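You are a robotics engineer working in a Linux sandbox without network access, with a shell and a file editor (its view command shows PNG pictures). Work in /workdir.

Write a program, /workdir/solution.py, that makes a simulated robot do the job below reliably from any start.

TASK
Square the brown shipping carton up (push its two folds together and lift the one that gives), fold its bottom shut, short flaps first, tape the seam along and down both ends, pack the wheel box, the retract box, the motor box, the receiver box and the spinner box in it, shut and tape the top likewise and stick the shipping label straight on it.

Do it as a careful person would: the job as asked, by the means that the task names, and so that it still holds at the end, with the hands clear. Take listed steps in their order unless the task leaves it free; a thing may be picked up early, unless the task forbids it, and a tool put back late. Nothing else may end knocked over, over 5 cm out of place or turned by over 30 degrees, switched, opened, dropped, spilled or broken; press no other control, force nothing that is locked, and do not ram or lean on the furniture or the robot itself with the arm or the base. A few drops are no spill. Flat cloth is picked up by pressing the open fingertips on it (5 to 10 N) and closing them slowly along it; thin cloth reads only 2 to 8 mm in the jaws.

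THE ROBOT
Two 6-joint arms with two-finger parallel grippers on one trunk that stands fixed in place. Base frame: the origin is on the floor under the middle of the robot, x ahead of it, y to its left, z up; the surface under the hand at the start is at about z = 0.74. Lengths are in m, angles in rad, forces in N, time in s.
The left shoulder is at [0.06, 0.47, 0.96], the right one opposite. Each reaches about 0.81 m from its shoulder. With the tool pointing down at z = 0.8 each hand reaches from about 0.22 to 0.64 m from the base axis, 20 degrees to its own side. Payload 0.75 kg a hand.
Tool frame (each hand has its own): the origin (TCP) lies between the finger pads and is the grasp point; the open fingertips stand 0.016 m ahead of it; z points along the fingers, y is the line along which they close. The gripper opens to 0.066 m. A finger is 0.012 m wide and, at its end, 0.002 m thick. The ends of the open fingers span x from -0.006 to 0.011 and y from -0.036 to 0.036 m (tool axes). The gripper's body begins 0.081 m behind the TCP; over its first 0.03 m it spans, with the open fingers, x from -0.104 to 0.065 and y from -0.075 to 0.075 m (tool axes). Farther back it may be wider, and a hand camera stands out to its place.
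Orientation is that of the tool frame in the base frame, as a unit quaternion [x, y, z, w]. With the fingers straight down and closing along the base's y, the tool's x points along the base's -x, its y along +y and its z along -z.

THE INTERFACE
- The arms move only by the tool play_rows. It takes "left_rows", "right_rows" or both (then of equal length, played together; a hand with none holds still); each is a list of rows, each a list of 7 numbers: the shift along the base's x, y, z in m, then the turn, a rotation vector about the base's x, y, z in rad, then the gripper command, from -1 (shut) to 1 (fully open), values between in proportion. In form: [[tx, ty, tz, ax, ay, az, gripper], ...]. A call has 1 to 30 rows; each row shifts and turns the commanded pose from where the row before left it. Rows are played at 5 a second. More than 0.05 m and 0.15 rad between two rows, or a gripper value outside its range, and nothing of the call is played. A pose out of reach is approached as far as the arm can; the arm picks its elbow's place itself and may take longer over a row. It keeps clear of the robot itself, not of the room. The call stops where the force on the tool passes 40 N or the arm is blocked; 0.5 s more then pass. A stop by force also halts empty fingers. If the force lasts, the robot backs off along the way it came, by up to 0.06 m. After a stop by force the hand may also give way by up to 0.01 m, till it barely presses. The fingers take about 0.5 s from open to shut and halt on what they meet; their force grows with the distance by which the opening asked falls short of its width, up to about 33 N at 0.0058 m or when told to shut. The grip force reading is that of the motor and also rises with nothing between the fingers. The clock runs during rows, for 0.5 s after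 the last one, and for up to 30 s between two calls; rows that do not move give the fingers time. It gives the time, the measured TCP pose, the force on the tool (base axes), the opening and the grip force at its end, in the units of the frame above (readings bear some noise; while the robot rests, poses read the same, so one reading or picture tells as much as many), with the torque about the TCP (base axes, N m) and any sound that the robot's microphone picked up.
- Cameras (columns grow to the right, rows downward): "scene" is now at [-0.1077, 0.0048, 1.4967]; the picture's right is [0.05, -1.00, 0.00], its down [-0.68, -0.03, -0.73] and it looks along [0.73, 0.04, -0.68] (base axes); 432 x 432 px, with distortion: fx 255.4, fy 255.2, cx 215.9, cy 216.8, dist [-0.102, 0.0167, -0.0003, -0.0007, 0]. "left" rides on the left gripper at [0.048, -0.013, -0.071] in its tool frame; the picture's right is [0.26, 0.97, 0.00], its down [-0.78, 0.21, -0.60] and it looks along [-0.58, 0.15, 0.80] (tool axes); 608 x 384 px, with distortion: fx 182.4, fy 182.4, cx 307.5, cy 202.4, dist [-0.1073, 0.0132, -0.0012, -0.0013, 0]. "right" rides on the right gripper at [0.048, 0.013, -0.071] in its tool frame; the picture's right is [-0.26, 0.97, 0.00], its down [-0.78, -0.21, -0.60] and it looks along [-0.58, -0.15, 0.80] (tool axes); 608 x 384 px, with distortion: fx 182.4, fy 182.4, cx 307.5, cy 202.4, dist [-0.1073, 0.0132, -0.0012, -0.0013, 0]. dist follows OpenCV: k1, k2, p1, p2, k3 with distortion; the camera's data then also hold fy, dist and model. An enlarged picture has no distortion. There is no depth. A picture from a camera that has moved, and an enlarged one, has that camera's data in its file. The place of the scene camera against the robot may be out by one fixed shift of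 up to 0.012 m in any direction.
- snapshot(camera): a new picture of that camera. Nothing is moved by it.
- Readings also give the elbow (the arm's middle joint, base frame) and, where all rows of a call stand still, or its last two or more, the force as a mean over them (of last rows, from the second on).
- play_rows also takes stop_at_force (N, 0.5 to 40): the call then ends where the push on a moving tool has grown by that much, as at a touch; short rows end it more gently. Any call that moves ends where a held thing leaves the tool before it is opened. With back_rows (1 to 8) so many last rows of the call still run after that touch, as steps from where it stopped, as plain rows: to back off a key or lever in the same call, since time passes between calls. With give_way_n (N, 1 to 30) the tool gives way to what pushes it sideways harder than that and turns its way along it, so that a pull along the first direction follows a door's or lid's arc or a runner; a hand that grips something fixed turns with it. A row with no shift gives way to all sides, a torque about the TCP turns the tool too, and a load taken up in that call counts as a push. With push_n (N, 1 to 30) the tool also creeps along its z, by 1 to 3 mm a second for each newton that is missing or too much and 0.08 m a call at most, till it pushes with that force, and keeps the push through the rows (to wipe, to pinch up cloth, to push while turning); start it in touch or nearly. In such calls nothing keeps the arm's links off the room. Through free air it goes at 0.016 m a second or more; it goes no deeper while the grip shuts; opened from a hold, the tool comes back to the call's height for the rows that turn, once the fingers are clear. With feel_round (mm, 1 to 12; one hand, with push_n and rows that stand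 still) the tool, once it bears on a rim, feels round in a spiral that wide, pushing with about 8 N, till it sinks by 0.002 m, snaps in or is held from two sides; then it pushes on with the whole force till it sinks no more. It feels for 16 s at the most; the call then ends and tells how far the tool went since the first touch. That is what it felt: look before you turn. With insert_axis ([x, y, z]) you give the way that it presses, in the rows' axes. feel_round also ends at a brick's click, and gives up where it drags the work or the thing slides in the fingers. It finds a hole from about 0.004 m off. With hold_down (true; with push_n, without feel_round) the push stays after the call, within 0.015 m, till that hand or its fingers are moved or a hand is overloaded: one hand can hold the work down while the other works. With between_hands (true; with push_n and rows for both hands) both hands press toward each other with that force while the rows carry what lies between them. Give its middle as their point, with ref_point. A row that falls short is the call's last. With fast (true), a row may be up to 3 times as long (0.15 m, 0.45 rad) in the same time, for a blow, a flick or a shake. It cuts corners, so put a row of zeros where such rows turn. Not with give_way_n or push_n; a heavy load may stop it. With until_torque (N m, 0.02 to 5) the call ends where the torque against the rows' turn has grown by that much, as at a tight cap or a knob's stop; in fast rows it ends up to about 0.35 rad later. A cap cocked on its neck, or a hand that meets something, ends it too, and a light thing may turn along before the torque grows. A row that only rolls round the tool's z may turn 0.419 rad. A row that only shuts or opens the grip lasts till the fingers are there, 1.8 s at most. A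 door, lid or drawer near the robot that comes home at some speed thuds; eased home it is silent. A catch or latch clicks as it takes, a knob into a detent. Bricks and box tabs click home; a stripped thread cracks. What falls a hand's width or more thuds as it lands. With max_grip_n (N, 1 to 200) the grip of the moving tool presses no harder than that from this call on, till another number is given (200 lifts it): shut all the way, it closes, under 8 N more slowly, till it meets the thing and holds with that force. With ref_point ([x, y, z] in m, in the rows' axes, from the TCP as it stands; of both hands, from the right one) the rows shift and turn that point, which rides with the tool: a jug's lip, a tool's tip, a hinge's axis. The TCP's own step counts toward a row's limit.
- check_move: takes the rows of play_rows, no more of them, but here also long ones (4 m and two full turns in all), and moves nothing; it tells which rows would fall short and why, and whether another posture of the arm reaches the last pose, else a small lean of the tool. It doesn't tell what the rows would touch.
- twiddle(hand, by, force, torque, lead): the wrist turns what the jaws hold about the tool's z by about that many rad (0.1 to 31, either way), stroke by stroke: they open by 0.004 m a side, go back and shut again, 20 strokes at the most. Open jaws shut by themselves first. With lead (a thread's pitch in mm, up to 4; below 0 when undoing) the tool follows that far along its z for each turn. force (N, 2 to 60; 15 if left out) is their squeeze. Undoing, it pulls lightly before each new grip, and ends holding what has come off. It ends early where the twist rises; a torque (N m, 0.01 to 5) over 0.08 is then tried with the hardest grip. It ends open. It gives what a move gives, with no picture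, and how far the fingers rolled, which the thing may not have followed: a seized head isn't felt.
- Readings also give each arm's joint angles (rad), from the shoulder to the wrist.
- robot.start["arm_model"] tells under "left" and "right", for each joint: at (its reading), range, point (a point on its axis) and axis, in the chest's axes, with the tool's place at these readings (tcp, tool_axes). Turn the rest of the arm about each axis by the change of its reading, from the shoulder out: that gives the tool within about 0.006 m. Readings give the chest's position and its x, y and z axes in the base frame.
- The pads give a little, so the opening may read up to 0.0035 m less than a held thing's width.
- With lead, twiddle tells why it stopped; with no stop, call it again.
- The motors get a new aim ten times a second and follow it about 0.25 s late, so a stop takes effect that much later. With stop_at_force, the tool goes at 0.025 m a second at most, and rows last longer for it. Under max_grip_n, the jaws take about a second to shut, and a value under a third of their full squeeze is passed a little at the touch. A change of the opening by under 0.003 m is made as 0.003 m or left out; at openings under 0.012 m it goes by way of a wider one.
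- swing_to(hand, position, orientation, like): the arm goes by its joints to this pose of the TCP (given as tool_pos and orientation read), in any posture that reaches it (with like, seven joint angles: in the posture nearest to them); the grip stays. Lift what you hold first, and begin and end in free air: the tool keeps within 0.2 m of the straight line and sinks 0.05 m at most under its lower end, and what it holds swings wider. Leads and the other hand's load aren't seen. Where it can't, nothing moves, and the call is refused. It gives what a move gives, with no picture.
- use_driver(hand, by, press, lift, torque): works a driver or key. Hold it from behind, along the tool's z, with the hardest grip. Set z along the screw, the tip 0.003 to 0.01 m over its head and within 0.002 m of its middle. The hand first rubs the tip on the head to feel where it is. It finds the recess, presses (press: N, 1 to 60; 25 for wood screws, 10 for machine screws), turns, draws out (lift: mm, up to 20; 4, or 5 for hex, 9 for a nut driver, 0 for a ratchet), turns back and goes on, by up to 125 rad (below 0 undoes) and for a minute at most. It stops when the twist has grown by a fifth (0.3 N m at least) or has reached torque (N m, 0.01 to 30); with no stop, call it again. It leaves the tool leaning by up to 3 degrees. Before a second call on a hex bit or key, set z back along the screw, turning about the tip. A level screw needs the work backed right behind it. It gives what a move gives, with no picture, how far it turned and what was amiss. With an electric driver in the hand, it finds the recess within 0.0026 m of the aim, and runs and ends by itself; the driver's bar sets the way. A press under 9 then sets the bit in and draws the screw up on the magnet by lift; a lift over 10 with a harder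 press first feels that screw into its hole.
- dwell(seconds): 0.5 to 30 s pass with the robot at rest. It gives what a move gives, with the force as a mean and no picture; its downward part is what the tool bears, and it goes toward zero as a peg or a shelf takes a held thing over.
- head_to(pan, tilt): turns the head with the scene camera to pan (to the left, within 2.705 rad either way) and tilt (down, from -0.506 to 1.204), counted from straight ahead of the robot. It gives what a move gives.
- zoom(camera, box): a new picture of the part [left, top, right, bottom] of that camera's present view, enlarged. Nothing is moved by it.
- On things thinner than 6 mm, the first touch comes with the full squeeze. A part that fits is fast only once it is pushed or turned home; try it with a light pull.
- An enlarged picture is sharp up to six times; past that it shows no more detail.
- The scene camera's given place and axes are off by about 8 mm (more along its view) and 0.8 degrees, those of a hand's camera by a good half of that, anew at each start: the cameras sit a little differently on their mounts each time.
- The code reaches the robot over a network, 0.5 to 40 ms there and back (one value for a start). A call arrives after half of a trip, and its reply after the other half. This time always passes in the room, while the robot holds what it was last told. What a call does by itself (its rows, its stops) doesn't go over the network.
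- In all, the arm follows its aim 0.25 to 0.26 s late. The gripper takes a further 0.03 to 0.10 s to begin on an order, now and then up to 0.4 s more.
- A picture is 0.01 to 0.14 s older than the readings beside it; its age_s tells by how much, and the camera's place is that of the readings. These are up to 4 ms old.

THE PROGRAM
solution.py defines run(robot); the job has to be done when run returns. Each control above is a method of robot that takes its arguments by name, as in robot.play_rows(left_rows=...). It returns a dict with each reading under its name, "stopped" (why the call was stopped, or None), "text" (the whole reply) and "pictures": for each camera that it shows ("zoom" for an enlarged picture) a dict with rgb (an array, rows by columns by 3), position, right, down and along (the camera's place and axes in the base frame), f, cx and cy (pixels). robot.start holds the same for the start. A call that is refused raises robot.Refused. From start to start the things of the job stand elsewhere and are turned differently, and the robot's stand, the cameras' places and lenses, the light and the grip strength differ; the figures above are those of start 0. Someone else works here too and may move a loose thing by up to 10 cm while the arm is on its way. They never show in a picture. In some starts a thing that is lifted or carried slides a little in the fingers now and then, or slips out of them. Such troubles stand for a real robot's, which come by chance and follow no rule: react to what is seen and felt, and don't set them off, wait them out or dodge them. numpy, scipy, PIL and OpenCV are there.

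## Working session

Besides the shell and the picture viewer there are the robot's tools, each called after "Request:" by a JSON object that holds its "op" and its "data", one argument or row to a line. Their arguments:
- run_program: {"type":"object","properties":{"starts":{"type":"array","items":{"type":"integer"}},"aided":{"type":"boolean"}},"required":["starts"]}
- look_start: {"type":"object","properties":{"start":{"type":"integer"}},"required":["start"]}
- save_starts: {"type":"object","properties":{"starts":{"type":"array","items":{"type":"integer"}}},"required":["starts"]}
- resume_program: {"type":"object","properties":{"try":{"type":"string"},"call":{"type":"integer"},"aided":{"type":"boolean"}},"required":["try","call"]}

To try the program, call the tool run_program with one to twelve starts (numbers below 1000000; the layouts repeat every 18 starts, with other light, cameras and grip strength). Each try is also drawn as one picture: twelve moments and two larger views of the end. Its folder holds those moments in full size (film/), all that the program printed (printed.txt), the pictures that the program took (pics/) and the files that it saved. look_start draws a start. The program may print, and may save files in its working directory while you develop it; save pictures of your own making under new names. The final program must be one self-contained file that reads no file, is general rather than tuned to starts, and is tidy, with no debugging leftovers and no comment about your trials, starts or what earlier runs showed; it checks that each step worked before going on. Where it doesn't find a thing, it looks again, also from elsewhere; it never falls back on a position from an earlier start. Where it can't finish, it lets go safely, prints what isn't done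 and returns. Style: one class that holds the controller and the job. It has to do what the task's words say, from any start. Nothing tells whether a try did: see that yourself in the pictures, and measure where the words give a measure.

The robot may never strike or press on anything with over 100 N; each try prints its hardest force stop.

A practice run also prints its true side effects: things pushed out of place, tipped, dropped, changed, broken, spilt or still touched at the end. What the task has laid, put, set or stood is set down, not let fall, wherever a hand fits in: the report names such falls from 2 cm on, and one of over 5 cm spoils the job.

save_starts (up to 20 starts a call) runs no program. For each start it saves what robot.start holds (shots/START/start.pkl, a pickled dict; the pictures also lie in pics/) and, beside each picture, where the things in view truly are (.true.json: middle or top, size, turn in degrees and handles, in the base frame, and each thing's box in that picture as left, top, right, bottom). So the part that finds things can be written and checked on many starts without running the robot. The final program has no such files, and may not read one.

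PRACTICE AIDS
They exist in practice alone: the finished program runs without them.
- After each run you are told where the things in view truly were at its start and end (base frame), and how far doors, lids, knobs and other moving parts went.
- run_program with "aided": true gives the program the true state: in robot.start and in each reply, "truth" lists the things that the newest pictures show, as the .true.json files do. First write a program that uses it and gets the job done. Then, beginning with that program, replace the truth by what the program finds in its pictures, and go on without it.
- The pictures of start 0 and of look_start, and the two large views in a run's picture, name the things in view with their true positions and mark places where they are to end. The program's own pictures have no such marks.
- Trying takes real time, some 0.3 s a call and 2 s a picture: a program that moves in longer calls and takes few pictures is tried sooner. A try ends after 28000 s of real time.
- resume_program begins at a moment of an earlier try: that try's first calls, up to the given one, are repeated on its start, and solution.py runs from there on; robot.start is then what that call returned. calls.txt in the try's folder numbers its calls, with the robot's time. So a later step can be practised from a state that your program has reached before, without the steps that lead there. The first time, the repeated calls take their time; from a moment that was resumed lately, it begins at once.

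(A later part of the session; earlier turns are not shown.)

```bash
cd /workdir; cat src/e_carton.py
```

```text
    # The carton

    def axes(self):
        """The carton's middle on the floor, the way of its seam and the way to the left of that."""
        return vec(*self.place[:2], 0), heading(self.place[2]), heading(self.place[2] + 90)

    def near(self, x, y, seam, within):
        return np.linalg.norm((self.place[:3] - vec(x, y, seam)) * vec(1, 1, 0.002)) < within

    def insist(self, action, done, failure):
        for _ in range(3):
            if done():
                return
            action()
        if not done():
            raise RuntimeError(failure)

    def hover(self, poses):
        """Bring the hands to the poses that the function gives, anew if the carton has been moved meanwhile."""
        for _ in range(4):
            self.travel(**poses())
            if self.survey(['scene']) < 0.012:
                return
        raise RuntimeError('the carton does not stay in its place')

    def slide_flat(self):
        """Press two fingertips on the flat carton and slide it to the middle of the table, the tips trailing."""
        def spots(place):
            return {h: vec(*place[:2], TABLE + 0.01) + heading(place[2]) * 0.13 * SIDE[h] for h in HANDS}

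        def ways():
            return {h: unit(spots(FLAT_PLACE)[h] - spots(self.place)[h]) for h in HANDS}

        def tips(place, rise):
            return {h: tip_at(p + Z * rise, leaning(ways()[h] * vec(15, 8, 0), x=-X)) for h, p in spots(place).items()}

        self.jaws.update(left=-1, right=-1)
        self.hover(lambda: tips(self.place, 0.06))
        self.glide(0.015, **tips(self.place, 0.008))
        self.settle(*HANDS)
        self.glide(0.01, {h: -Z * 5 for h in HANDS}, **tips(self.place, 0))
        self.glide(0.008, {h: ways()[h] * 5 - Z * 5 for h in HANDS}, **tips(FLAT_PLACE, 0))
        self.rise(0.83, *HANDS)
        self.place[:3] = FLAT_PLACE
        self.survey(['scene'])

    def pop_open(self, height):
        """Push the two folds together at their creases, lift the right one and lead it up till the walls stand square."""
        def tips(shear, share=0.0, gap=0.0, rise=0.0):
            c, d, W = self.axes()
            fold = c + d * (LONG + WIDE - 0.11 * share) + W * (0.02 - 0.015 * share) + Z * rise
            other = fold - d * 2 * (LONG + WIDE * cos(shear)) + Z * (height + 2 * WIDE * (sin(shear) - sin(2)))
            lean = np.interp(shear, [60, 88], [20, 42]) - 8 * (gap > 0.002)
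            level = table['left'] + np.interp(shear, [45, 58], [0.003, 0.005])
            return {'left': tip_at(fold + d * (0.003 + gap) + Z * level, leaning(d * lean, x=W), 0.003),
                    'right': tip_at(other - d * (0.003 + gap) + Z * table['right'], leaning(-d * 25, x=W), 0.003)}

        def squeeze(force, lift, *shears, share=0.0):
            d = self.axes()[1]
            push = {'left': -d * force, 'right': d * force + Z * lift}
            self.glide(0.011, push, **in_step([tips(shear, share) for shear in shears]))

        def gives():
            squeeze(3, 0, 2)
            squeeze(7, 0, 2)
            flat = self.span()
            for shear, force in ((9, 8), (15, 11), (24, 12), (31, 12), (31, 16), (31, 21)):
                if not 2 * (LONG + WIDE) - 0.009 < flat < self.span() + 0.06:
                    return False
                squeeze(force, 2, shear)
                if shear > 30 and flat - 0.06 < self.span() < flat - 0.007:
                    return True
            return False

        table = dict.fromkeys(HANDS, TABLE)
        self.jaws.update(left=-1, right=-1)
        self.hover(lambda: tips(2, 0, 0.008, 0.07))
        self.glide(0.02, **tips(2, 0, 0.008, 0.015))
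        self.settle(*HANDS)
        self.glide(0.006, dict.fromkeys(HANDS, -Z * 5), **in_step([tips(2, 0, 0.008, -0.006)] * 2))
        table = {h: placed(self.pose(h), Z * TIP)[2] for h in HANDS}
        self.relax(*HANDS)
        self.glide(0.008, **in_step([tips(2, 0, 0.008, 0.003), tips(2, 0, 0.002)]))
        self.settle(*HANDS, within=0.0012, tries=3)
        if gives():
            for shear, force, share in ((45, 8, 0), (58, 6, 0), (58, 5, 1), (75, 5, 1), (90, 4.5, 1)):
                squeeze(force, 1, shear, share=share)
            squeeze(1.5, 0, 75, 60, 45, 33, share=1)
            self.place += np.r_[-self.axes()[1][:2] * 0.1, 0, 24]
            self.glide(0.02, **{h: shifted(self.target(h), self.axes()[1] * 0.02 * SIDE[h]) for h in HANDS})
        else:
            squeeze(2, 0, 2)
            self.glide(0.02, **tips(2, 0, 0.01))
        self.rise(0.95, *HANDS)
        self.park(*HANDS)
        self.survey(shear=20)

    def stand_up(self):
        """Take the lying carton by the flap of its top wall, draw it nearer, tip it up over its far edge and set it down."""
        def grasp(depth, rise):
            c, d, W = self.axes()
            edge = c + W * (half - depth) - d * aside + Z * (TABLE + height + rise)
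            return tip_at(edge, turn(d, 40) @ frame(heading(self.place[2] - 65), y=-Z))

        def tipped(angle, rise=0.0):
            x, y, seam = self.place[:3] + (STAND_PLACE - X * (half + height / 2) - self.place[:3]) * min(angle / 55, 1)
            d, W, pitch = heading(seam), heading(seam + 90), max(angle + 6, 40)
            foot = vec(x, y, TABLE - 0.004 + rise) - W * half - d * aside
            hinge = foot + turn(d, angle) @ (W * (2 * half - FLAP) + Z * height)
            return tip_at(hinge + turn(d, pitch) @ W * (FLAP - 0.022), turn(d, pitch) @ frame(heading(seam - 65), y=-Z))

        half, aside = TALL + BOARD + FLAP, 0.02 * cos(self.place[3])
        self.jaws['right'] = 1
        height = 1.5 * BOARD + 2 * WIDE * sin(self.place[3])
        self.hover(lambda: {'right': grasp(-0.01, 0.1)})
        self.glide(0.02, right=grasp(0.004, 0.015))
        self.settle('right')
        self.glide(0.015, right=grasp(0.028, -0.004))
        self.jaws['right'] = -1
        self.glide(0.008, right=grasp(0.028, 0.028))
        self.glide(0.02, right=[tipped(angle) for angle in (15, 30, 45, 55, 65, 75)])
        self.glide(0.012, right=[tipped(83, 0.012), tipped(90, 0.022), tipped(90, 0.022)])
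        self.glide(0.006, right=tipped(90))
        self.grip(right=0.3)
        self.glide(right=shifted(tipped(90), tipped(90)[1] @ Z * -0.05))
        self.park('right')
        self.stance = 'on stilts'
        self.place[:3] = STAND_PLACE
        self.survey(shear=10, flaps=5)

    def twist_square(self):
        """Take the short flaps and bend the walls' creases past square, so that they spring back to square.

        Each short flap is tilted in while its corner with the near long flap is open, lest it catch on that flap's end.
        """
        def grasps(place, radius, **tilts):
            c, d, u = vec(*place[:2], self.middle()[2] + TALL), heading(place[2]), heading(place[2] + place[3])
            axes = {h: turn(u, -tilts.get(h, 0) * SIDE[h]) for h in HANDS}
            reach = d * LONG - u * 0.01 + np.cross(u, Z) * BOARD / 2
            return {h: tip_at(c + reach * SIDE[h] + axes[h] @ Z * radius, axes[h] @ frame(-Z, x=u)) for h in HANDS}

        self.jaws.update(left=0.3, right=0.3)
        self.hover(lambda: grasps(self.place, 0.113))
        self.settle(*HANDS, within=0.003)
        self.glide(0.015, **grasps(self.place, 0.053))
        self.grip(left=-1, right=-1)
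        if min(map(self.gap, HANDS)) > 0.0012:
            stages = ((60, 0, 0), (72, 0, 9), (95, 0, 9), (115, 0, 9), (130, 9, 9), (150, 9, 9), (150, 9, 9), (120, 9, 9), (92, 9, 9))
            self.glide(0.02, **in_step([grasps(np.r_[STAND_PLACE, shear], 0.058, left=a, right=b) for shear, a, b in stages]))
            self.place, self.upper[1::2] = np.r_[STAND_PLACE, 90], 6
            self.grip(left=0.3, right=0.3)
            self.glide(**grasps(self.place, 0.11))
        self.grip(left=0.3, right=0.3)
        self.rise(1.05, *HANDS)
        self.park(*HANDS)
        self.survey(shear=15, flaps=3)

    def square_up(self):
        self.insist(self.slide_flat, lambda: self.near(*FLAT_PLACE, 0.018), 'the flat carton does not slide')
        heights = iter((0.0085, 0.007, 0.0095))
        self.insist(lambda: self.pop_open(next(heights)), lambda: self.place[3] > 18, 'the carton does not open')
        self.stand_up()
        self.insist(self.twist_square, lambda: self.place[3] > 82, 'the carton does not stay square')

    def on_flap(self, index, angle, radius, gap):
        """A point that is `gap` off the outer face of an upper flap at this angle."""
        c, d, W = self.axes()
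        out, hinge = (-W, d, W, -d)[index], self.middle()[2] + TALL + BOARD * (index % 2 == 0)
        return (c + out * ((WIDE, LONG)[index % 2] - radius * sin(angle) + gap * cos(angle))
                + Z * (hinge + radius * cos(angle) + gap * sin(angle)))

    def start_short_flaps(self):
        """Fold the short flaps part way with the pad of one open finger each: the walls shear under a push that can slide."""
        def pads(angle, gap=0.004, radius=0.06):
            c, d, W = self.axes()
            lean = np.interp(angle, [10, 65], [4, 28])
            return {h: tip_at(self.on_flap(2 - side, angle, radius, gap), leaning(d * side * lean, x=W), 0.003, 0.02 * side)
                    for h, side in SIDE.items()}

        self.jaws.update(left=0.2, right=0.2)
        self.hover(lambda: pads(0, 0.014, 0.11))
        self.settle(*HANDS, within=0.003)
        self.glide(0.02, **pads(0, 0.014))
        self.glide(0.01, **in_step([pads(angle) for angle in range(5, 76, 10)]))
        self.glide(**in_step([pads(55), pads(35, 0.012), pads(30, 0.04, 0.11)]))
        self.upper[1::2] = 35
        self.park(*HANDS)
        self.survey(shear=10, flaps=6)

    def short_flap_tips(self, angle, gap=0.004, radius=0.06):
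        lean = np.interp(angle, [130, 150, 170], [20, 0, -15])
        radius = radius if angle <= 130 else 0.045
        outs = {h: self.axes()[1] * SIDE[h] for h in HANDS}
        return {h: tip_at(self.on_flap(2 - SIDE[h], angle, radius, gap), leaning(out * lean, x=-out), 0.008)
                for h, out in outs.items()}

    def fold_short_flaps(self):
        """Bend both short flaps far into the carton, so that they spring back no farther than to level."""
        tips = self.short_flap_tips
        self.jaws.update(left=-1, right=-1)
        self.hover(lambda: tips(20, 0.045, 0.08))
        self.glide(0.02, **tips(25, 0.02))
        self.settle(*HANDS, within=0.003)
        self.glide(**in_step([tips(angle) for angle in range(30, 131, 10)]))
        self.glide(0.008, **in_step([tips(angle) for angle in (140, 150, 160, 170, 170)]))
        if max(np.linalg.norm(self.miss(h)[:3]) for h in HANDS) > 0.025:
            raise RuntimeError('the short flaps do not fold in')
        self.glide(0.02, **in_step([tips(150), tips(125)]))
        self.rise(self.middle()[2] + 0.17, *HANDS)
        self.upper[1::2] = 95
        self.park(*HANDS)
        self.survey(flaps=3)

    def carry(self, goal):
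        """Move the open carton by its left long flap."""
        def grasp(place, rise):
            d, W, out = heading(place[2]), heading(place[2] + 90), -self.upper[2]
            spot = vec(*place[:2], top + rise) + W * (WIDE + BOARD / 2 + (FLAP - 0.015) * sin(out))
            return tip_at(spot, leaning(d * 12, x=d))

        top = self.middle()[2] + TALL + BOARD + FLAP
        self.jaws['left'] = 0.2
        self.hover(lambda: {'left': grasp(self.place, 0.03)})
        self.settle('left', within=0.003)
        self.glide(left=grasp(self.place, -0.03))
        self.grip(left=-1)
        self.glide(left=[grasp(self.place[:3] + (goal - self.place[:3]) * t, 0.012) for t in (0, 0.33, 0.66, 1)])
        self.place[:3] = goal
        self.glide(0.012, left=grasp(self.place, -0.028))
        self.grip(left=0.2)
        self.rise(top + 0.05, 'left')
        self.park('left')
        self.survey(flaps=3)

    def long_flap_tips(self, angle, gap=0.004, radius=0.057):
        c, d, W = self.axes()
        return {'left': tip_at(self.on_flap(2, angle, radius, gap), leaning(W * 38, x=-d), 0.003),
                'right': tip_at(self.on_flap(0, angle, radius, gap), leaning(-W * 30 - d * 18, y=d), 0.003)}

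    def flare_long_flaps(self):
        """Bend the long flaps outward to make room for the hand."""
        def tips(angle, gap=-0.005, radius=0.068):
            return self.long_flap_tips(angle, gap, radius)

        self.jaws.update(left=-1, right=-1)
        self.hover(lambda: tips(-25, -0.03, 0.13))
        self.glide(**tips(0, -0.022, 0.1))
        self.settle(*HANDS, within=0.003)
        self.glide(0.015, **in_step([tips(0, -0.018)] + [tips(-angle) for angle in range(0, 51, 10)]))
        self.glide(**in_step([tips(-25, -0.02), tips(-25, -0.03, 0.13)]))
        self.upper[::2] = -15
        self.park(*HANDS)
        self.survey(flaps=8)

    def fold_long_flaps(self, *hands):
        def tips(angle, *where):
            return {h: self.long_flap_tips(angle, *where)[h] for h in hands}

        start = min(self.upper[::2].min(), 0)
        self.glide(**tips(start, 0.014))
        self.settle(*hands)
        self.creep(0.005, **in_step([tips(angle) for angle in np.linspace(start, 20, 4)]))
        self.creep(0.01, **in_step([tips(angle) for angle in range(30, 81, 10)]))
        self.relax(*hands)
        self.glide(0.01, dict.fromkeys(hands, -Z * 9), **in_step([tips(90), tips(95), tips(95)]))

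    def leave_long_flaps(self):
        self.relax(*HANDS)
        way_out = [self.long_flap_tips(angle, 0.015) for angle in range(90, 29, -10)] + [self.long_flap_tips(20, 0.04, 0.12)]
        self.glide(**in_step(way_out))
        self.upper[:] = 48, 90, 48, 90
        self.park(*HANDS)
        self.survey(flaps=10)

    def crease_long_flaps(self):
        self.jaws.update(left=-1, right=-1)
        self.hover(lambda: self.long_flap_tips(0, 0.035, 0.115))
        self.fold_long_flaps(*HANDS)
        self.leave_long_flaps()

    def fold_top(self):
        """The boxes leave the far short flap no room to be bent in, so it is held down till a long flap lies on it."""
        def far(angle, gap=0.004, radius=0.06):
            c, d, W = self.axes()
            return tip_at(self.on_flap(1, angle, radius, gap) + W * 0.035, leaning(d * 20 + W * 8, x=-W), 0.003)

        def tips(angle, *where):
            return {'left': far(min(angle, 93), *where), 'right': self.short_flap_tips(angle, *where)['right']}

        self.jaws.update(left=-1, right=-1)
        self.hover(lambda: tips(0, 0.025, 0.11))
        self.glide(0.02, **tips(0, 0.02))
        self.settle(*HANDS, within=0.003)
        self.glide(**in_step([tips(angle) for angle in range(0, 101, 10)]))
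        self.glide(0.01, {'left': -Z * 8}, left=[far(93)] * 2)
        self.glide(0.008, right=[tips(angle)['right'] for angle in (110, 120, 130, 140)])
        self.glide(0.008, {'right': -self.axes()[1] * 5}, right=[tips(angle)['right'] for angle in (150, 160, 170, 170)])
        if np.linalg.norm(self.miss('right')[:3]) > 0.025:
            raise RuntimeError('the near short flap does not fold in')
        self.glide(0.02, right=[tips(angle)['right'] for angle in (150, 125)])
        self.rise(self.top() + 0.12, 'right')
        self.travel(right=self.long_flap_tips(self.upper[0], 0.03, 0.115)['right'])
        self.fold_long_flaps('right')
        self.rise(self.top() + 0.12, 'left')
        self.travel(left=self.long_flap_tips(self.upper[2], 0.03, 0.115)['left'])
        self.fold_long_flaps('left')
        self.leave_long_flaps()

    def seam_hold(self, rise, lean=30, askew=30):
        c, d, W = self.axes()
        way = heading(self.place[2] - 180 + askew)
        return tip_at(c + d * 0.033 + Z * (self.top() + rise), leaning(way * lean, x=way), 0.011)

    def top(self):
        return self.middle()[2] + TALL + 2 * BOARD

    def hold_long_flaps(self):
        """Push the creased long flaps shut, one finger of the right hand on each, leaning so far that the tips slide."""
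        self.jaws['right'] = 1
        for _ in range(3):
            self.hover(lambda: {'right': self.seam_hold(0.08, 42, 10)})
            self.settle('right')
            self.glide(0.01, right=self.seam_hold(0.04, 42, 10))
            self.glide(0.01, {'right': -Z * 7}, right=self.seam_hold(0.02, 42, 10))
            self.glide(0.01, {'right': -Z * 14}, right=[self.seam_hold(0, 42, 10)] * 2 + [self.seam_hold(0)] * 2)
            if self.miss('right')[2] < 0.008:
                self.upper[:] = 90
                self.survey(['scene'], flaps=3)
                return
            self.rise(self.top() + 0.08, 'right')
            self.park('right')
            self.survey(flaps=10)
        raise RuntimeError('the long flaps do not shut')

    def turn_over(self):
        """Hold the carton by two opposite corners, each between the pads of a hand, and roll it about that diagonal."""
        def tips(place, z, roll, lean, gap=0.0):
            axes = turn(Z, place[2] + DIAGONAL) @ turn(X, roll) @ turn(Z, 45 - DIAGONAL)
            out, across, up = axes.T
            corner = axes @ turn(Z, -45) @ vec(LONG + BOARD, WIDE + BOARD, 0) + out * (gap - 0.017)
            return {h: tip_at(vec(*place[:2], z) + corner * side,
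                              frame(-out * side * cos(lean) - up * sin(lean), y=across * side), 0.003) for h, side in SIDE.items()}

        def squeeze(place, *stages, force=13, shift=0.03):
            push = {h: -heading(place[2] + DIAGONAL) * force * SIDE[h] for h in HANDS}
            self.glide(shift, push, **in_step([tips(place, *stage) for stage in stages]))

        self.jaws.update(left=0.2, right=0.2)
        self.hover(lambda: {h: shifted(pose, Z * 0.11) for h, pose in tips(self.place, 0.86, 0, 45, 0.035).items()})
        self.glide(**tips(self.place, 0.86, 0, 45, 0.022))
        squeeze(self.place, (0.86, 0, 45), force=2, shift=0.01)
        squeeze(self.place, (0.86, 0, 45), (0.86, 0, 45), (0.86, 0, 45), (0.9, 0, 45), shift=0.015)
        squeeze(TURN_PLACE, (0.97, 0, 45))
        if self.span() < 0.25:
            raise RuntimeError('the carton is not lifted')
        for roll, lean in ((0, 30), (0, 15), (0, 0), (-30, 0), (-60, 0), (-90, 0), (-120, 0), (-150, 0), (-180, 0)):
            squeeze(TURN_PLACE, (0.97, roll, lean))
        for z, lean in ((0.93, -12), (0.89, -25), (0.86, -38), (0.835, -38)):
            squeeze(TURN_PLACE, (z, -180, lean))
        squeeze(TURN_PLACE, (0.808, -180, -38), shift=0.006)
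        self.jaws.update(left=1, right=1)
        self.relax(*HANDS)
        self.glide(**in_step([tips(TURN_PLACE, z, -180, -38, gap) for z, gap in ((0.815, 0), (0.815, 0), (0.84, 0.04), (1.0, 0.04))]))
        self.park(*HANDS)
        self.stance, self.upper, self.lower = 'upright', self.lower, self.upper
        self.place = np.r_[TURN_PLACE[:2], TURN_PLACE[2] + 2 * DIAGONAL, 180 - self.place[3]]
        self.survey(flaps=5)
```

```bash
cd /workdir; cat src/f_tape.py src/g_pack.py src/h_label.py src/y_job.py src/z_run.py
```

```text
    # Tape

    def find_gun(self, cameras):
        """Pose of the tape gun as it lies on the table."""
        def pose_of(x):
            return compose(flat_pose(*x, TABLE + 0.029), (-ROLL, np.eye(3)))

        for camera in cameras:
            wide = self.look(camera)
            for x, y in self.patches(wide, 'tape', TABLE + 0.04, 0.003, 0.04):
                view = self.look(camera, vec(x, y, TABLE), 0.5)
                found, quality = self.locate(gun_layers(), [view], pose_of, [vec(x, y, a) for a in range(0, 360, 45)], vec(0.02, 0.02, 20))
                if quality > 0.5:
                    return pose_of(found)
        raise RuntimeError('the tape gun is not found')

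    def take_gun(self):
        """Take the gun; one that lies too near the trunk for the leaning hand is slid forward first."""
        def lean():
            return GUN_LEAN if placed(lay, GUN_PINCH)[0] > 0.365 else 12

        self.jaws['left'] = 0.7
        lay = self.find_gun(['scene', 'left'])
        for _ in range(4):
            self.travel(left=shifted(gun_grasp(lay, lean()), Z * 0.1))
            last, lay = lay, self.find_gun(['left', 'scene'])
            if np.linalg.norm(lay[0] - last[0]) > 0.02:
                continue
            self.glide(left=shifted(gun_grasp(lay, lean()), Z * 0.045))
            self.settle('left')
            if self.grip_gun(gun_grasp(lay, lean())):
                self.gun_home = self.gun_place = lay
                if lean() < GUN_LEAN:
                    self.gun_place = shifted(lay, X * (0.385 - placed(lay, GUN_PINCH)[0]))
                    self.slide_gun(self.gun_place)
                    self.grip_gun(gun_grasp(self.gun_place))
                self.gun = compose(invert(gun_grasp(lay)), lay)
                self.glide(left=self.gun_path())
                return
            self.grip(left=0.7)
            self.rise(0.9, 'left')
        raise RuntimeError('the tape gun cannot be taken')

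    def grip_gun(self, pose):
        self.glide(0.015, left=pose)
        self.settle('left')
        self.grip(5, left=-1)
        self.relax('left')
        return 0.014 < self.gap('left') < 0.03

    def slide_gun(self, lay):
        self.glide(0.012, {'left': Z * 2}, left=[gun_grasp(lay, 12)] * 2)
        self.grip(left=0.7)

    def gun_path(self):
        """From the table till the gun hangs: the handle rises first, so that its weight does not twist it."""
        p, R = self.gun_place
        return [gun_grasp((p + vec((x - p[0]) * share, 0, rise), R @ turn(Y, angle)))
                for angle, x, share, rise in ((20, 0.57, 0.4, 0.012), (40, 0.535, 0.8, 0.025), (60, 0.465, 1, 0.045), (70, 0.375, 1, 0.12))]

    def return_gun(self):
        self.relax('left')
        self.travel(left=self.gun_path()[-1])
        self.glide(left=self.gun_path()[::-1] + [shifted(gun_grasp(self.gun_place), Z * 0.012)])
        self.gun = None
        self.glide(0.01, left=gun_grasp(self.gun_place))
        self.settle('left', within=0.003, tries=2)
        self.grip(left=0.7)
        self.relax('left')
        if self.gun_home is not self.gun_place:
            self.grip_gun(gun_grasp(self.gun_place, 12))
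            self.slide_gun(self.gun_home)
        self.glide(left=[shifted(self.target('left'), Z * rise) for rise in (0.03, 0.15)])
        self.park('left')

    def feel_gun(self):
        """Show the gun to the scene camera to see how it sits in the fingers."""
        def pose_of(x):
            return compose(self.gun, (pad + x[:3] - spin(x[3:]) @ pad, spin(x[3:])))

        self.travel(left=self.roller(0.08, 0.93 - self.top(), 48, 0.2))
        self.settle('left', within=0.004)
        hand, pad = self.pose('left'), invert(self.gun)[0]
        view = self.look('scene', placed(compose(hand, self.gun), ROLL), 0.45)
        x, quality = self.locate(gun_layers(), [view], lambda x: compose(hand, pose_of(x)), [np.zeros(6)],
                                 vec(0.006, 0.0005, 0.005, 0.005, 0.12, 0.005))
        if quality < 0.4 or not 0.014 < self.gap('left') < 0.03:
            raise RuntimeError('the tape gun is not in the hand')
        self.gun = pose_of(x)

    def roller(self, along, rise, slope, aside=0.0):
        """The left hand's pose for the roller along the seam and over the top, the handle at a slope to the seam."""
        c, d, W = self.axes()
        handle = d * cos(slope) + Z * sin(slope)
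        return compose((c + d * along + W * aside + Z * (self.top() + rise), frame(W, x=-handle)), invert(self.gun))

    def side_hold(self, rise):
        c, d, W = self.axes()
        way = heading(self.place[2] - 115)
        return tip_at(c - d * 0.02 - W * 0.065 + Z * (self.top() + rise), leaning(way * 35, x=-way), 0.003)

    def roller_place(self):
        """How far the roller is along the seam and over the top, in mm."""
        c, d, W = self.axes()
        at = placed(self.pose('left'), self.gun[0]) - c
        return vec(at @ d, at[2] - self.top()) * 1000

    def roll(self, *marks, bearing_on=None):
        """Lead the roller through marks of place along and up (mm), slope, and push along and up.

        Where it bears on a wall (0) or on the top (1), that part of its place is taken as felt, so that the push is true.
        """
        d = self.axes()[1]
        for *place, slope, onward, upward in marks:
            if bearing_on is not None:
                place[bearing_on] += np.clip(self.roller_place() - place, -20, 20)[bearing_on]
            self.glide(0.01, {'left': d * onward + Z * upward}, left=self.roller(*vec(*place) / 1000, slope))
        return self.roller_place()

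    def stick_tape(self):
        """Press the tape's end on the near wall, harder and harder till it is heard to take."""
        way_in = [self.roller(*mark) for mark in ((-0.1, 0.02, 85, 0.19), (-0.17, 0, 95, 0.12), (-0.16, -0.025, 104), (-0.15, -0.044, 111))]
        self.glide(left=way_in)
        self.settle('left', tries=2)
        self.heard = ''
        for bearing_on in (None, 0, 0):
            self.roll((-136, -44, 112, 3, 0), bearing_on=bearing_on)
            if 'rip' in self.heard:
                return
        self.glide(left=way_in[::-1])
        self.feel_gun()

    def tape_near_end(self):
        self.heard = ''
        self.insist(self.stick_tape, lambda: 'rip' in self.heard, 'the tape does not stick')
        self.roll((-136, -30, 112, 3, 1), (-136, -10, 112, 3, 1), (-135, 4, 112, 2.5, 1), bearing_on=0)
        for rise in (21, 27, 34):
            if self.roll((-128, rise, 111, 3, 1), (-104, rise, 108, 1, 0), (-98, 10, 105, 1, -7))[0] > -116:
                return
        raise RuntimeError('the roller does not get over the near edge')

    def tape_along(self):
        """The roller holds the flaps from here on, so the right hand makes way and holds the carton at its side."""
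        self.relax('right')
        self.glide(right=self.seam_hold(0.03))
        self.jaws['right'] = -1
        self.glide(right=[self.side_hold(0.03), self.side_hold(0.008)])
        self.settle('right')
        self.glide(0.01, {'right': -Z * 10}, right=self.side_hold(0))
        self.roll((-85, 10, 100, 1, -7), (-45, 10, 90, 1, -7), (30, 10, 75, 1, -7), (95, 10, 50, 1, -7), bearing_on=1)

    def tape_far_end(self):
        """Roll down the far wall and tilt the gun till its blade has cut the tape."""
        self.roll((125, 12, 40, 0, -6))
        for out in (140, 148, 155):
            if self.roll((out, 2, 32, 0, -2), (out, -14, 24, 0, 0))[1] < 0:
                break
        self.roll((136, -16, 20, -3, 0))
        if self.roll(*[(136, rise, 20, -2.5, 0) for rise in (-20, -30, -40, -48)], bearing_on=0)[1] > -25:
            raise RuntimeError('the roller does not get down the far wall')
        self.heard, wall = '', self.roller_place()[0]
        for slope in range(32, 80, 6):
            if 'snap' not in self.heard:
                self.roll((wall, -48, slope, -2, 0))
        self.roll((170, -45, 55, 0, 0))
        self.glide(left=[self.roller(0.17, 0.03, 65), self.roller(0.12, 0.03, 75, 0.17)])

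    def tape_seam(self):
        """Tape the held flaps: up the near wall, along the seam and down the far wall."""
        self.take_gun()
        self.feel_gun()
        self.tape_near_end()
        self.tape_along()
        self.tape_far_end()
        self.rise(self.top() + 0.06, 'right')
        self.park('right')
        self.return_gun()
        self.survey(flaps=15)

    def taped(self):
        """Whether the long flaps lie shut with tape over the whole seam."""
        c, d, W = self.axes()
        view = self.look('scene', self.middle(), 0.45)
        seam = np.array([c + d * along + W * aside + Z * self.top() for along in np.linspace(-0.11, 0.11, 23) for aside in (-0.005, 0.005)])
        return self.upper[::2].min() > 80 and np.mean(sample(likeness(view, 'tape'), project(view, seam)) > 0) > 0.9

    def seal(self):
        def hold_and_tape():
            self.hold_long_flaps()
            self.tape_seam()

        self.insist(hold_and_tape, self.taped, 'the seam is not taped')

    # The boxes

    def fit_box(self, name, view, guesses, spread):
        """Place, turn and height of a box's middle."""
        return self.locate(box_layers(name), [view], lambda x: flat_pose(*x), guesses, spread)

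    def find_box(self, name):
        """Look for a box on the table, from more and more sides."""
        level, area = TABLE + BOXES[name][2] / 2, BOXES[name][:2].prod()
        for camera, outlook in (('scene', None), ('right', None), ('right', 4), ('right', 0), ('scene', 0)):
            if outlook is not None:
                self.travel(right=forward('right', OUTLOOKS[outlook]))
            found = [(None, 0)]
            for x, y in self.patches(self.look(camera), name, level, 0.4 * area, 4 * area):
                if np.linalg.norm(vec(x, y) - shoulder('right')[:2]) < 0.79:
                    view = self.look(camera, vec(x, y, level), 0.2)
                    guesses = [vec(x, y, yaw, level) for yaw in range(0, 180, 30)]
                    found.append(self.fit_box(name, view, guesses, vec(0.015, 0.015, 12, 0.0001)))
            place, quality = max(found, key=lambda pair: pair[1])
            if quality > 0.6:
                return place
        raise RuntimeError(f'the {name} box is not found')

    def box_grasp(self, name, place):
        """The box's pose, x towards the shoulder, and the hand's pose on it, leaning as much as the reach asks for."""
        size, behind = BOXES[name], STOWAGE[name][1]
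        home = bearing(shoulder('right')[:2] - place[:2])
        box = flat_pose(*place[:2], home + wrap(place[2] - home, 90 if size[0] < 0.058 else 180), place[3])
        for lean in range(STOWAGE[name][3][1] - 4, 29):
            hand = compose(box, (vec(behind, 0, max(0.024, size[2] - 0.012) - size[2] / 2), leaning(X * lean, x=X)))
            if stretch('right', hand) < 0.56:
                break
        return box, hand

    def draw_box(self, name, place):
        """Draw a box that is out of reach nearer, with the fingertips on the near part of its top."""
        box = flat_pose(*place[:3], TABLE + BOXES[name][2])
        way = unit((shoulder('right') - box[0]) * vec(1, 1, 0))
        spot = placed(box, np.sign(way @ box[1]) * (BOXES[name] / 2 - 0.5 * BOXES[name][2] - 0.003))
        lean = np.degrees(np.arcsin(np.clip((np.linalg.norm((shoulder('right') - spot)[:2]) - 0.575) / 0.216, 0.1, sin(36))))

        def tip(shift):
            return tip_at(spot + shift, leaning(way * lean, x=way), 0.009)

        self.jaws['right'] = -1
        self.travel(right=tip(Z * 0.07))
        self.glide(0.015, right=tip(Z * 0.008))
        self.settle('right', within=0.003, tries=2)
        self.glide(0.01, {'right': -Z * 4}, right=tip(Z * 0))
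        self.glide(0.008, {'right': way * 2 - Z * 4}, right=tip(way * 0.07))
        self.rise(0.9, 'right')
        self.park('right')

    def take_box(self, name):
        """Pick a box up; returns its pose in the hand."""
        for _ in range(7):
            place = self.find_box(name)
            box, hand = self.box_grasp(name, place)
            if stretch('right', hand) > 0.574:
                self.draw_box(name, place)
                continue
            self.jaws['right'] = 1
            self.travel(right=shifted(hand, Z * 0.11))
            for rise in (0.06, 0.036):
                self.glide(right=shifted(hand, Z * rise))
                self.settle('right', within=0.0015)
                seen, quality = self.fit_box(name, self.look('right'), [place], vec(0.008, 0.008, 6, 0.002))
                if quality < 0.55 or np.linalg.norm((seen - place)[:2]) > 0.018:
                    break
                place, (box, hand) = seen, self.box_grasp(name, seen)
            else:
                self.glide(0.01, right=shifted(hand, Z * 0.032))
                self.settle('right', within=0.0012)
                self.glide(0.01, right=hand)
                self.settle('right', within=0.003, tries=2)
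                if np.linalg.norm(self.miss('right')[:3]) < 0.007:
                    self.grip(4, right=-1)
                    if -0.006 < self.gap('right') - BOXES[name][1] < 0.004:
                        held = compose(invert(self.pose('right')), box)
                        self.rise(0.87, 'right')
                        return held[0] * vec(1, 0, 1), compose(invert(hand), box)[1]
                    self.grip(right=1)
            self.rise(0.87, 'right')
            self.park('right')
        raise RuntimeError(f'the {name} box cannot be taken')

    def feel_box(self, name, held):
        """How the box sits in the fingers, as the hand camera sees it."""
        def pose_of(x):
            return compose((vec(x[0], 0, x[1]), turn(Y, x[2])), held)

        hand = self.pose('right')
        x, quality = self.locate(box_layers(name), [self.look('right')], lambda x: compose(hand, pose_of(x)),
                                 [np.zeros(3)], vec(0.005, 0.003, 5))
        return pose_of(x) if quality > 0.5 else held

    def stow_box(self, name, held):
        """Lower the held box into the carton, slide it to its place and let go."""
        def hand(along, lean, level):
            c, d, W = self.axes()
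            R = leaning(-d * lean, x=-d)
            corners = placed((np.zeros(3), R @ held[1]), CUBE * BOXES[name])
            return c + d * along + Z * (level - corners[:, 2].min()) - R @ held[0], R

        under, _, sinking, set_down = STOWAGE[name]
        level = self.packed.get(under, TABLE + 2 * BOARD + 0.001)
        rim = self.middle()[2] + TALL + BOARD + FLAP
        self.glide(right=(self.target('right')[0] * vec(0.9, 1, 0) + vec(0.006, 0, rim + 0.06), self.target('right')[1]))
        self.hover(lambda: {'right': hand(0.0, 28, rim + 0.025)})
        self.settle('right', within=0.003)
        held = self.feel_box(name, held)
        self.glide(right=[hand(0.0, 28, rim), hand(*sinking, rim - 0.075)])
        self.settle('right')
        self.glide(0.015, right=hand(*sinking, level + 0.02))
        self.settle('right')
        self.glide(0.008, right=[hand(*sinking, level + 0.005), hand(*set_down, level + 0.004), hand(*set_down, level - 0.003)])
        if self.miss('right')[2] > 0.018:
            raise RuntimeError(f'the {name} box does not go into the carton')
        self.grip(right=1)
        self.relax('right')
        self.packed[name] = level + BOXES[name][2]
        self.glide(right=[hand(*set_down, level + 0.03), hand(*sinking, max(level + 0.04, rim - 0.075)), hand(0.0, 28, rim + 0.025)])
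        self.park('right')

    # The label

    def fit_label(self, views, guesses, spread):
        return self.locate([(CUBE[None] * LABEL, ['label'])], views, lambda x: flat_pose(*x), guesses, spread)

    def find_label(self):
        """The label's pose on its feeder, x away from the robot."""
        area = LABEL[:2].prod()
        for camera in ('scene', 'left'):
            found = [(None, 0)]
            for x, y in self.patches(self.look(camera), 'label', LABEL_LEVEL, 0.4 * area, 1.8 * area):
                view = self.look(camera, vec(x, y, LABEL_LEVEL), 0.22)
                guesses = [vec(x, y, yaw, LABEL_LEVEL) for yaw in range(0, 180, 30)]
                found.append(self.fit_label([view], guesses, vec(0.015, 0.015, 12, 0.0001)))
            place, quality = max(found, key=lambda pair: pair[1])
            if quality > 0.6:
                return flat_pose(*place[:2], wrap(place[2], 180), place[3])
        raise RuntimeError('the label is not found')

    def take_label(self):
        """Pinch the end of the label that stands out from the feeder and draw it off."""
        def hand(back, rise=0.0):
            p, R = compose(lay, LABEL_GRASP)
            return tip_at(p + R @ Z * TIP - R @ Z * back + Z * rise, turn(R @ X, 12) @ R)

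        lay = self.find_label()
        self.jaws['left'] = -0.2
        self.travel(left=hand(0.045, 0.12))
        self.glide(left=hand(0.045))
        self.settle('left')
        self.glide(0.01, left=hand(0))
        self.settle('left')
        self.grip(5, left=-1)
        self.glide(0.01, left=[shifted(hand(0), -lay[1] @ X * back + Z * rise) for back, rise in ((0.1, 0.005), (0.11, 0.04))])
        self.rise(1.0, 'left')

    def label_pose(self, grasp, arc, slope, rise=0.0, back=0.0):
        """The left hand's pose for the label, taut and `arc` degrees up from its far edge's place on the left flap."""
        c, d, W = self.axes()
        free = LABEL[0] - 0.015
        spot = c + d * (LABEL[0] / 2 - free * cos(arc) - back) + W * 0.043 + Z * (self.top() + free * sin(arc) + rise)
        return compose((spot, turn(Z, self.place[2]) @ turn(Y, slope)), shifted(grasp, X * (free - LABEL[0] / 2)))

    def feel_label(self):
        """The hand's pose on the label, as the scene camera sees it."""
        def pose_of(x):
            pinch = placed(LABEL_GRASP, Z * TIP)
            return compose(invert(LABEL_GRASP), (pinch + vec(*x[:2], 0) - turn(Z, x[2]) @ pinch, turn(Z, x[2])))

        def draw(x):
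            return [project(view, placed(compose(hand, pose_of(x)), label_solids(x[3])))]

        hand = self.pose('left')
        view = self.look('scene', placed(hand, Z * 0.05), 0.22)
        likes, guess, spread = [likeness(view, 'label')], vec(0, 0, 0, 16), vec(0.003, 0.003, 4, 3)
        x, quality = fit(draw, overlay(draw, guess, spread, likes)[0], guess, spread, [view], likes, (10, 6, 3))
        if quality < 0.3:
            raise RuntimeError('the label is not in the hand')
        return invert(pose_of(x))

    def stick_label(self):
        """Lay the label on the carton, far edge first, let go of it and press it down."""
        def tips(along, rise):
            c, d, W = self.axes()
            return tip_at(c + d * along + W * 0.043 + Z * (self.top() + rise), leaning(-d * 10, x=d), 0.003)

        self.take_label()
        self.hover(lambda: {'left': self.label_pose(LABEL_GRASP, 33, 22, 0.03)})
        self.settle('left')
        grasp = self.feel_label()
        self.glide(0.006, left=self.label_pose(grasp, 33, 22, 0.015))
        self.settle('left', within=0.0015)
        self.glide(0.006, left=[self.label_pose(grasp, *stage) for stage in ((33, 22), (22, 32), (11, 42, 0, -0.002))])
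        self.grip(left=-0.6)
        self.glide(0.005, left=[self.label_pose(grasp, 11, 42, -0.004, back) for back in (0.02, 0.045)])
        self.rise(self.top() + 0.1, 'left')
        self.park('left')
        self.survey()
        self.travel(left=tips(0.04, 0.05))
        for along in (0.042, 0, -0.042):
            self.glide(0.015, left=tips(along, 0.012))
            self.glide(0.008, {'left': -Z * 7}, left=[tips(along, 0)] * 3)
            self.glide(0.015, left=tips(along, 0.02))
        self.rise(self.top() + 0.1, 'left')
        self.park('left')
        self.survey()
        c, d, W = self.axes()
        guess = np.r_[(c + W * 0.043)[:2], self.place[2], self.top()]
        place, quality = self.fit_label([self.look('scene', self.middle(), 0.35)], [guess], vec(0.01, 0.01, 6, 0.0001))
        if quality < 0.6 or abs(place[2] - self.place[2]) > 6:
            raise RuntimeError('the label does not lie flat and straight')

    # The job

    def bring_to_tape_place(self):
        self.insist(lambda: self.carry(TAPE_PLACE), lambda: self.near(*TAPE_PLACE, 0.015), 'the carton is not where it is taped')

    def shut_bottom(self):
        self.start_short_flaps()
        self.fold_short_flaps()
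        self.bring_to_tape_place()
        self.crease_long_flaps()

    def pack(self):
        self.bring_to_tape_place()
        self.flare_long_flaps()
        for name in BOXES:
            self.stow_box(name, self.take_box(name))

    def let_go(self):
        if self.gun:
            self.rise(1.1, 'left')
            self.return_gun()
        self.grip(left=1, right=1)
        self.rise(1.06, *HANDS)

    def work(self):
        job = [('calibrating', self.calibrate), ('squaring the carton up', self.square_up), ('folding the bottom', self.shut_bottom),
               ('taping the bottom', self.seal), ('turning the carton over', self.turn_over), ('packing the boxes', self.pack),
               ('folding the top', self.fold_top), ('taping the top', self.seal), ('sticking the label on', self.stick_label)]
        for i, (_, step) in enumerate(job):
            try:
                step()
            except (RuntimeError, self.robot.Refused) as trouble:
                print(f'Stopped: {trouble}. Not done: {", ".join(name for name, _ in job[i:])}.')
                try:
                    self.let_go()
                except (RuntimeError, self.robot.Refused) as trouble:
                    print(f'The hands are not clear: {trouble}.')
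                return
        print('The carton is packed, taped and labelled.')


def run(robot):
    Packer(robot).work()
```

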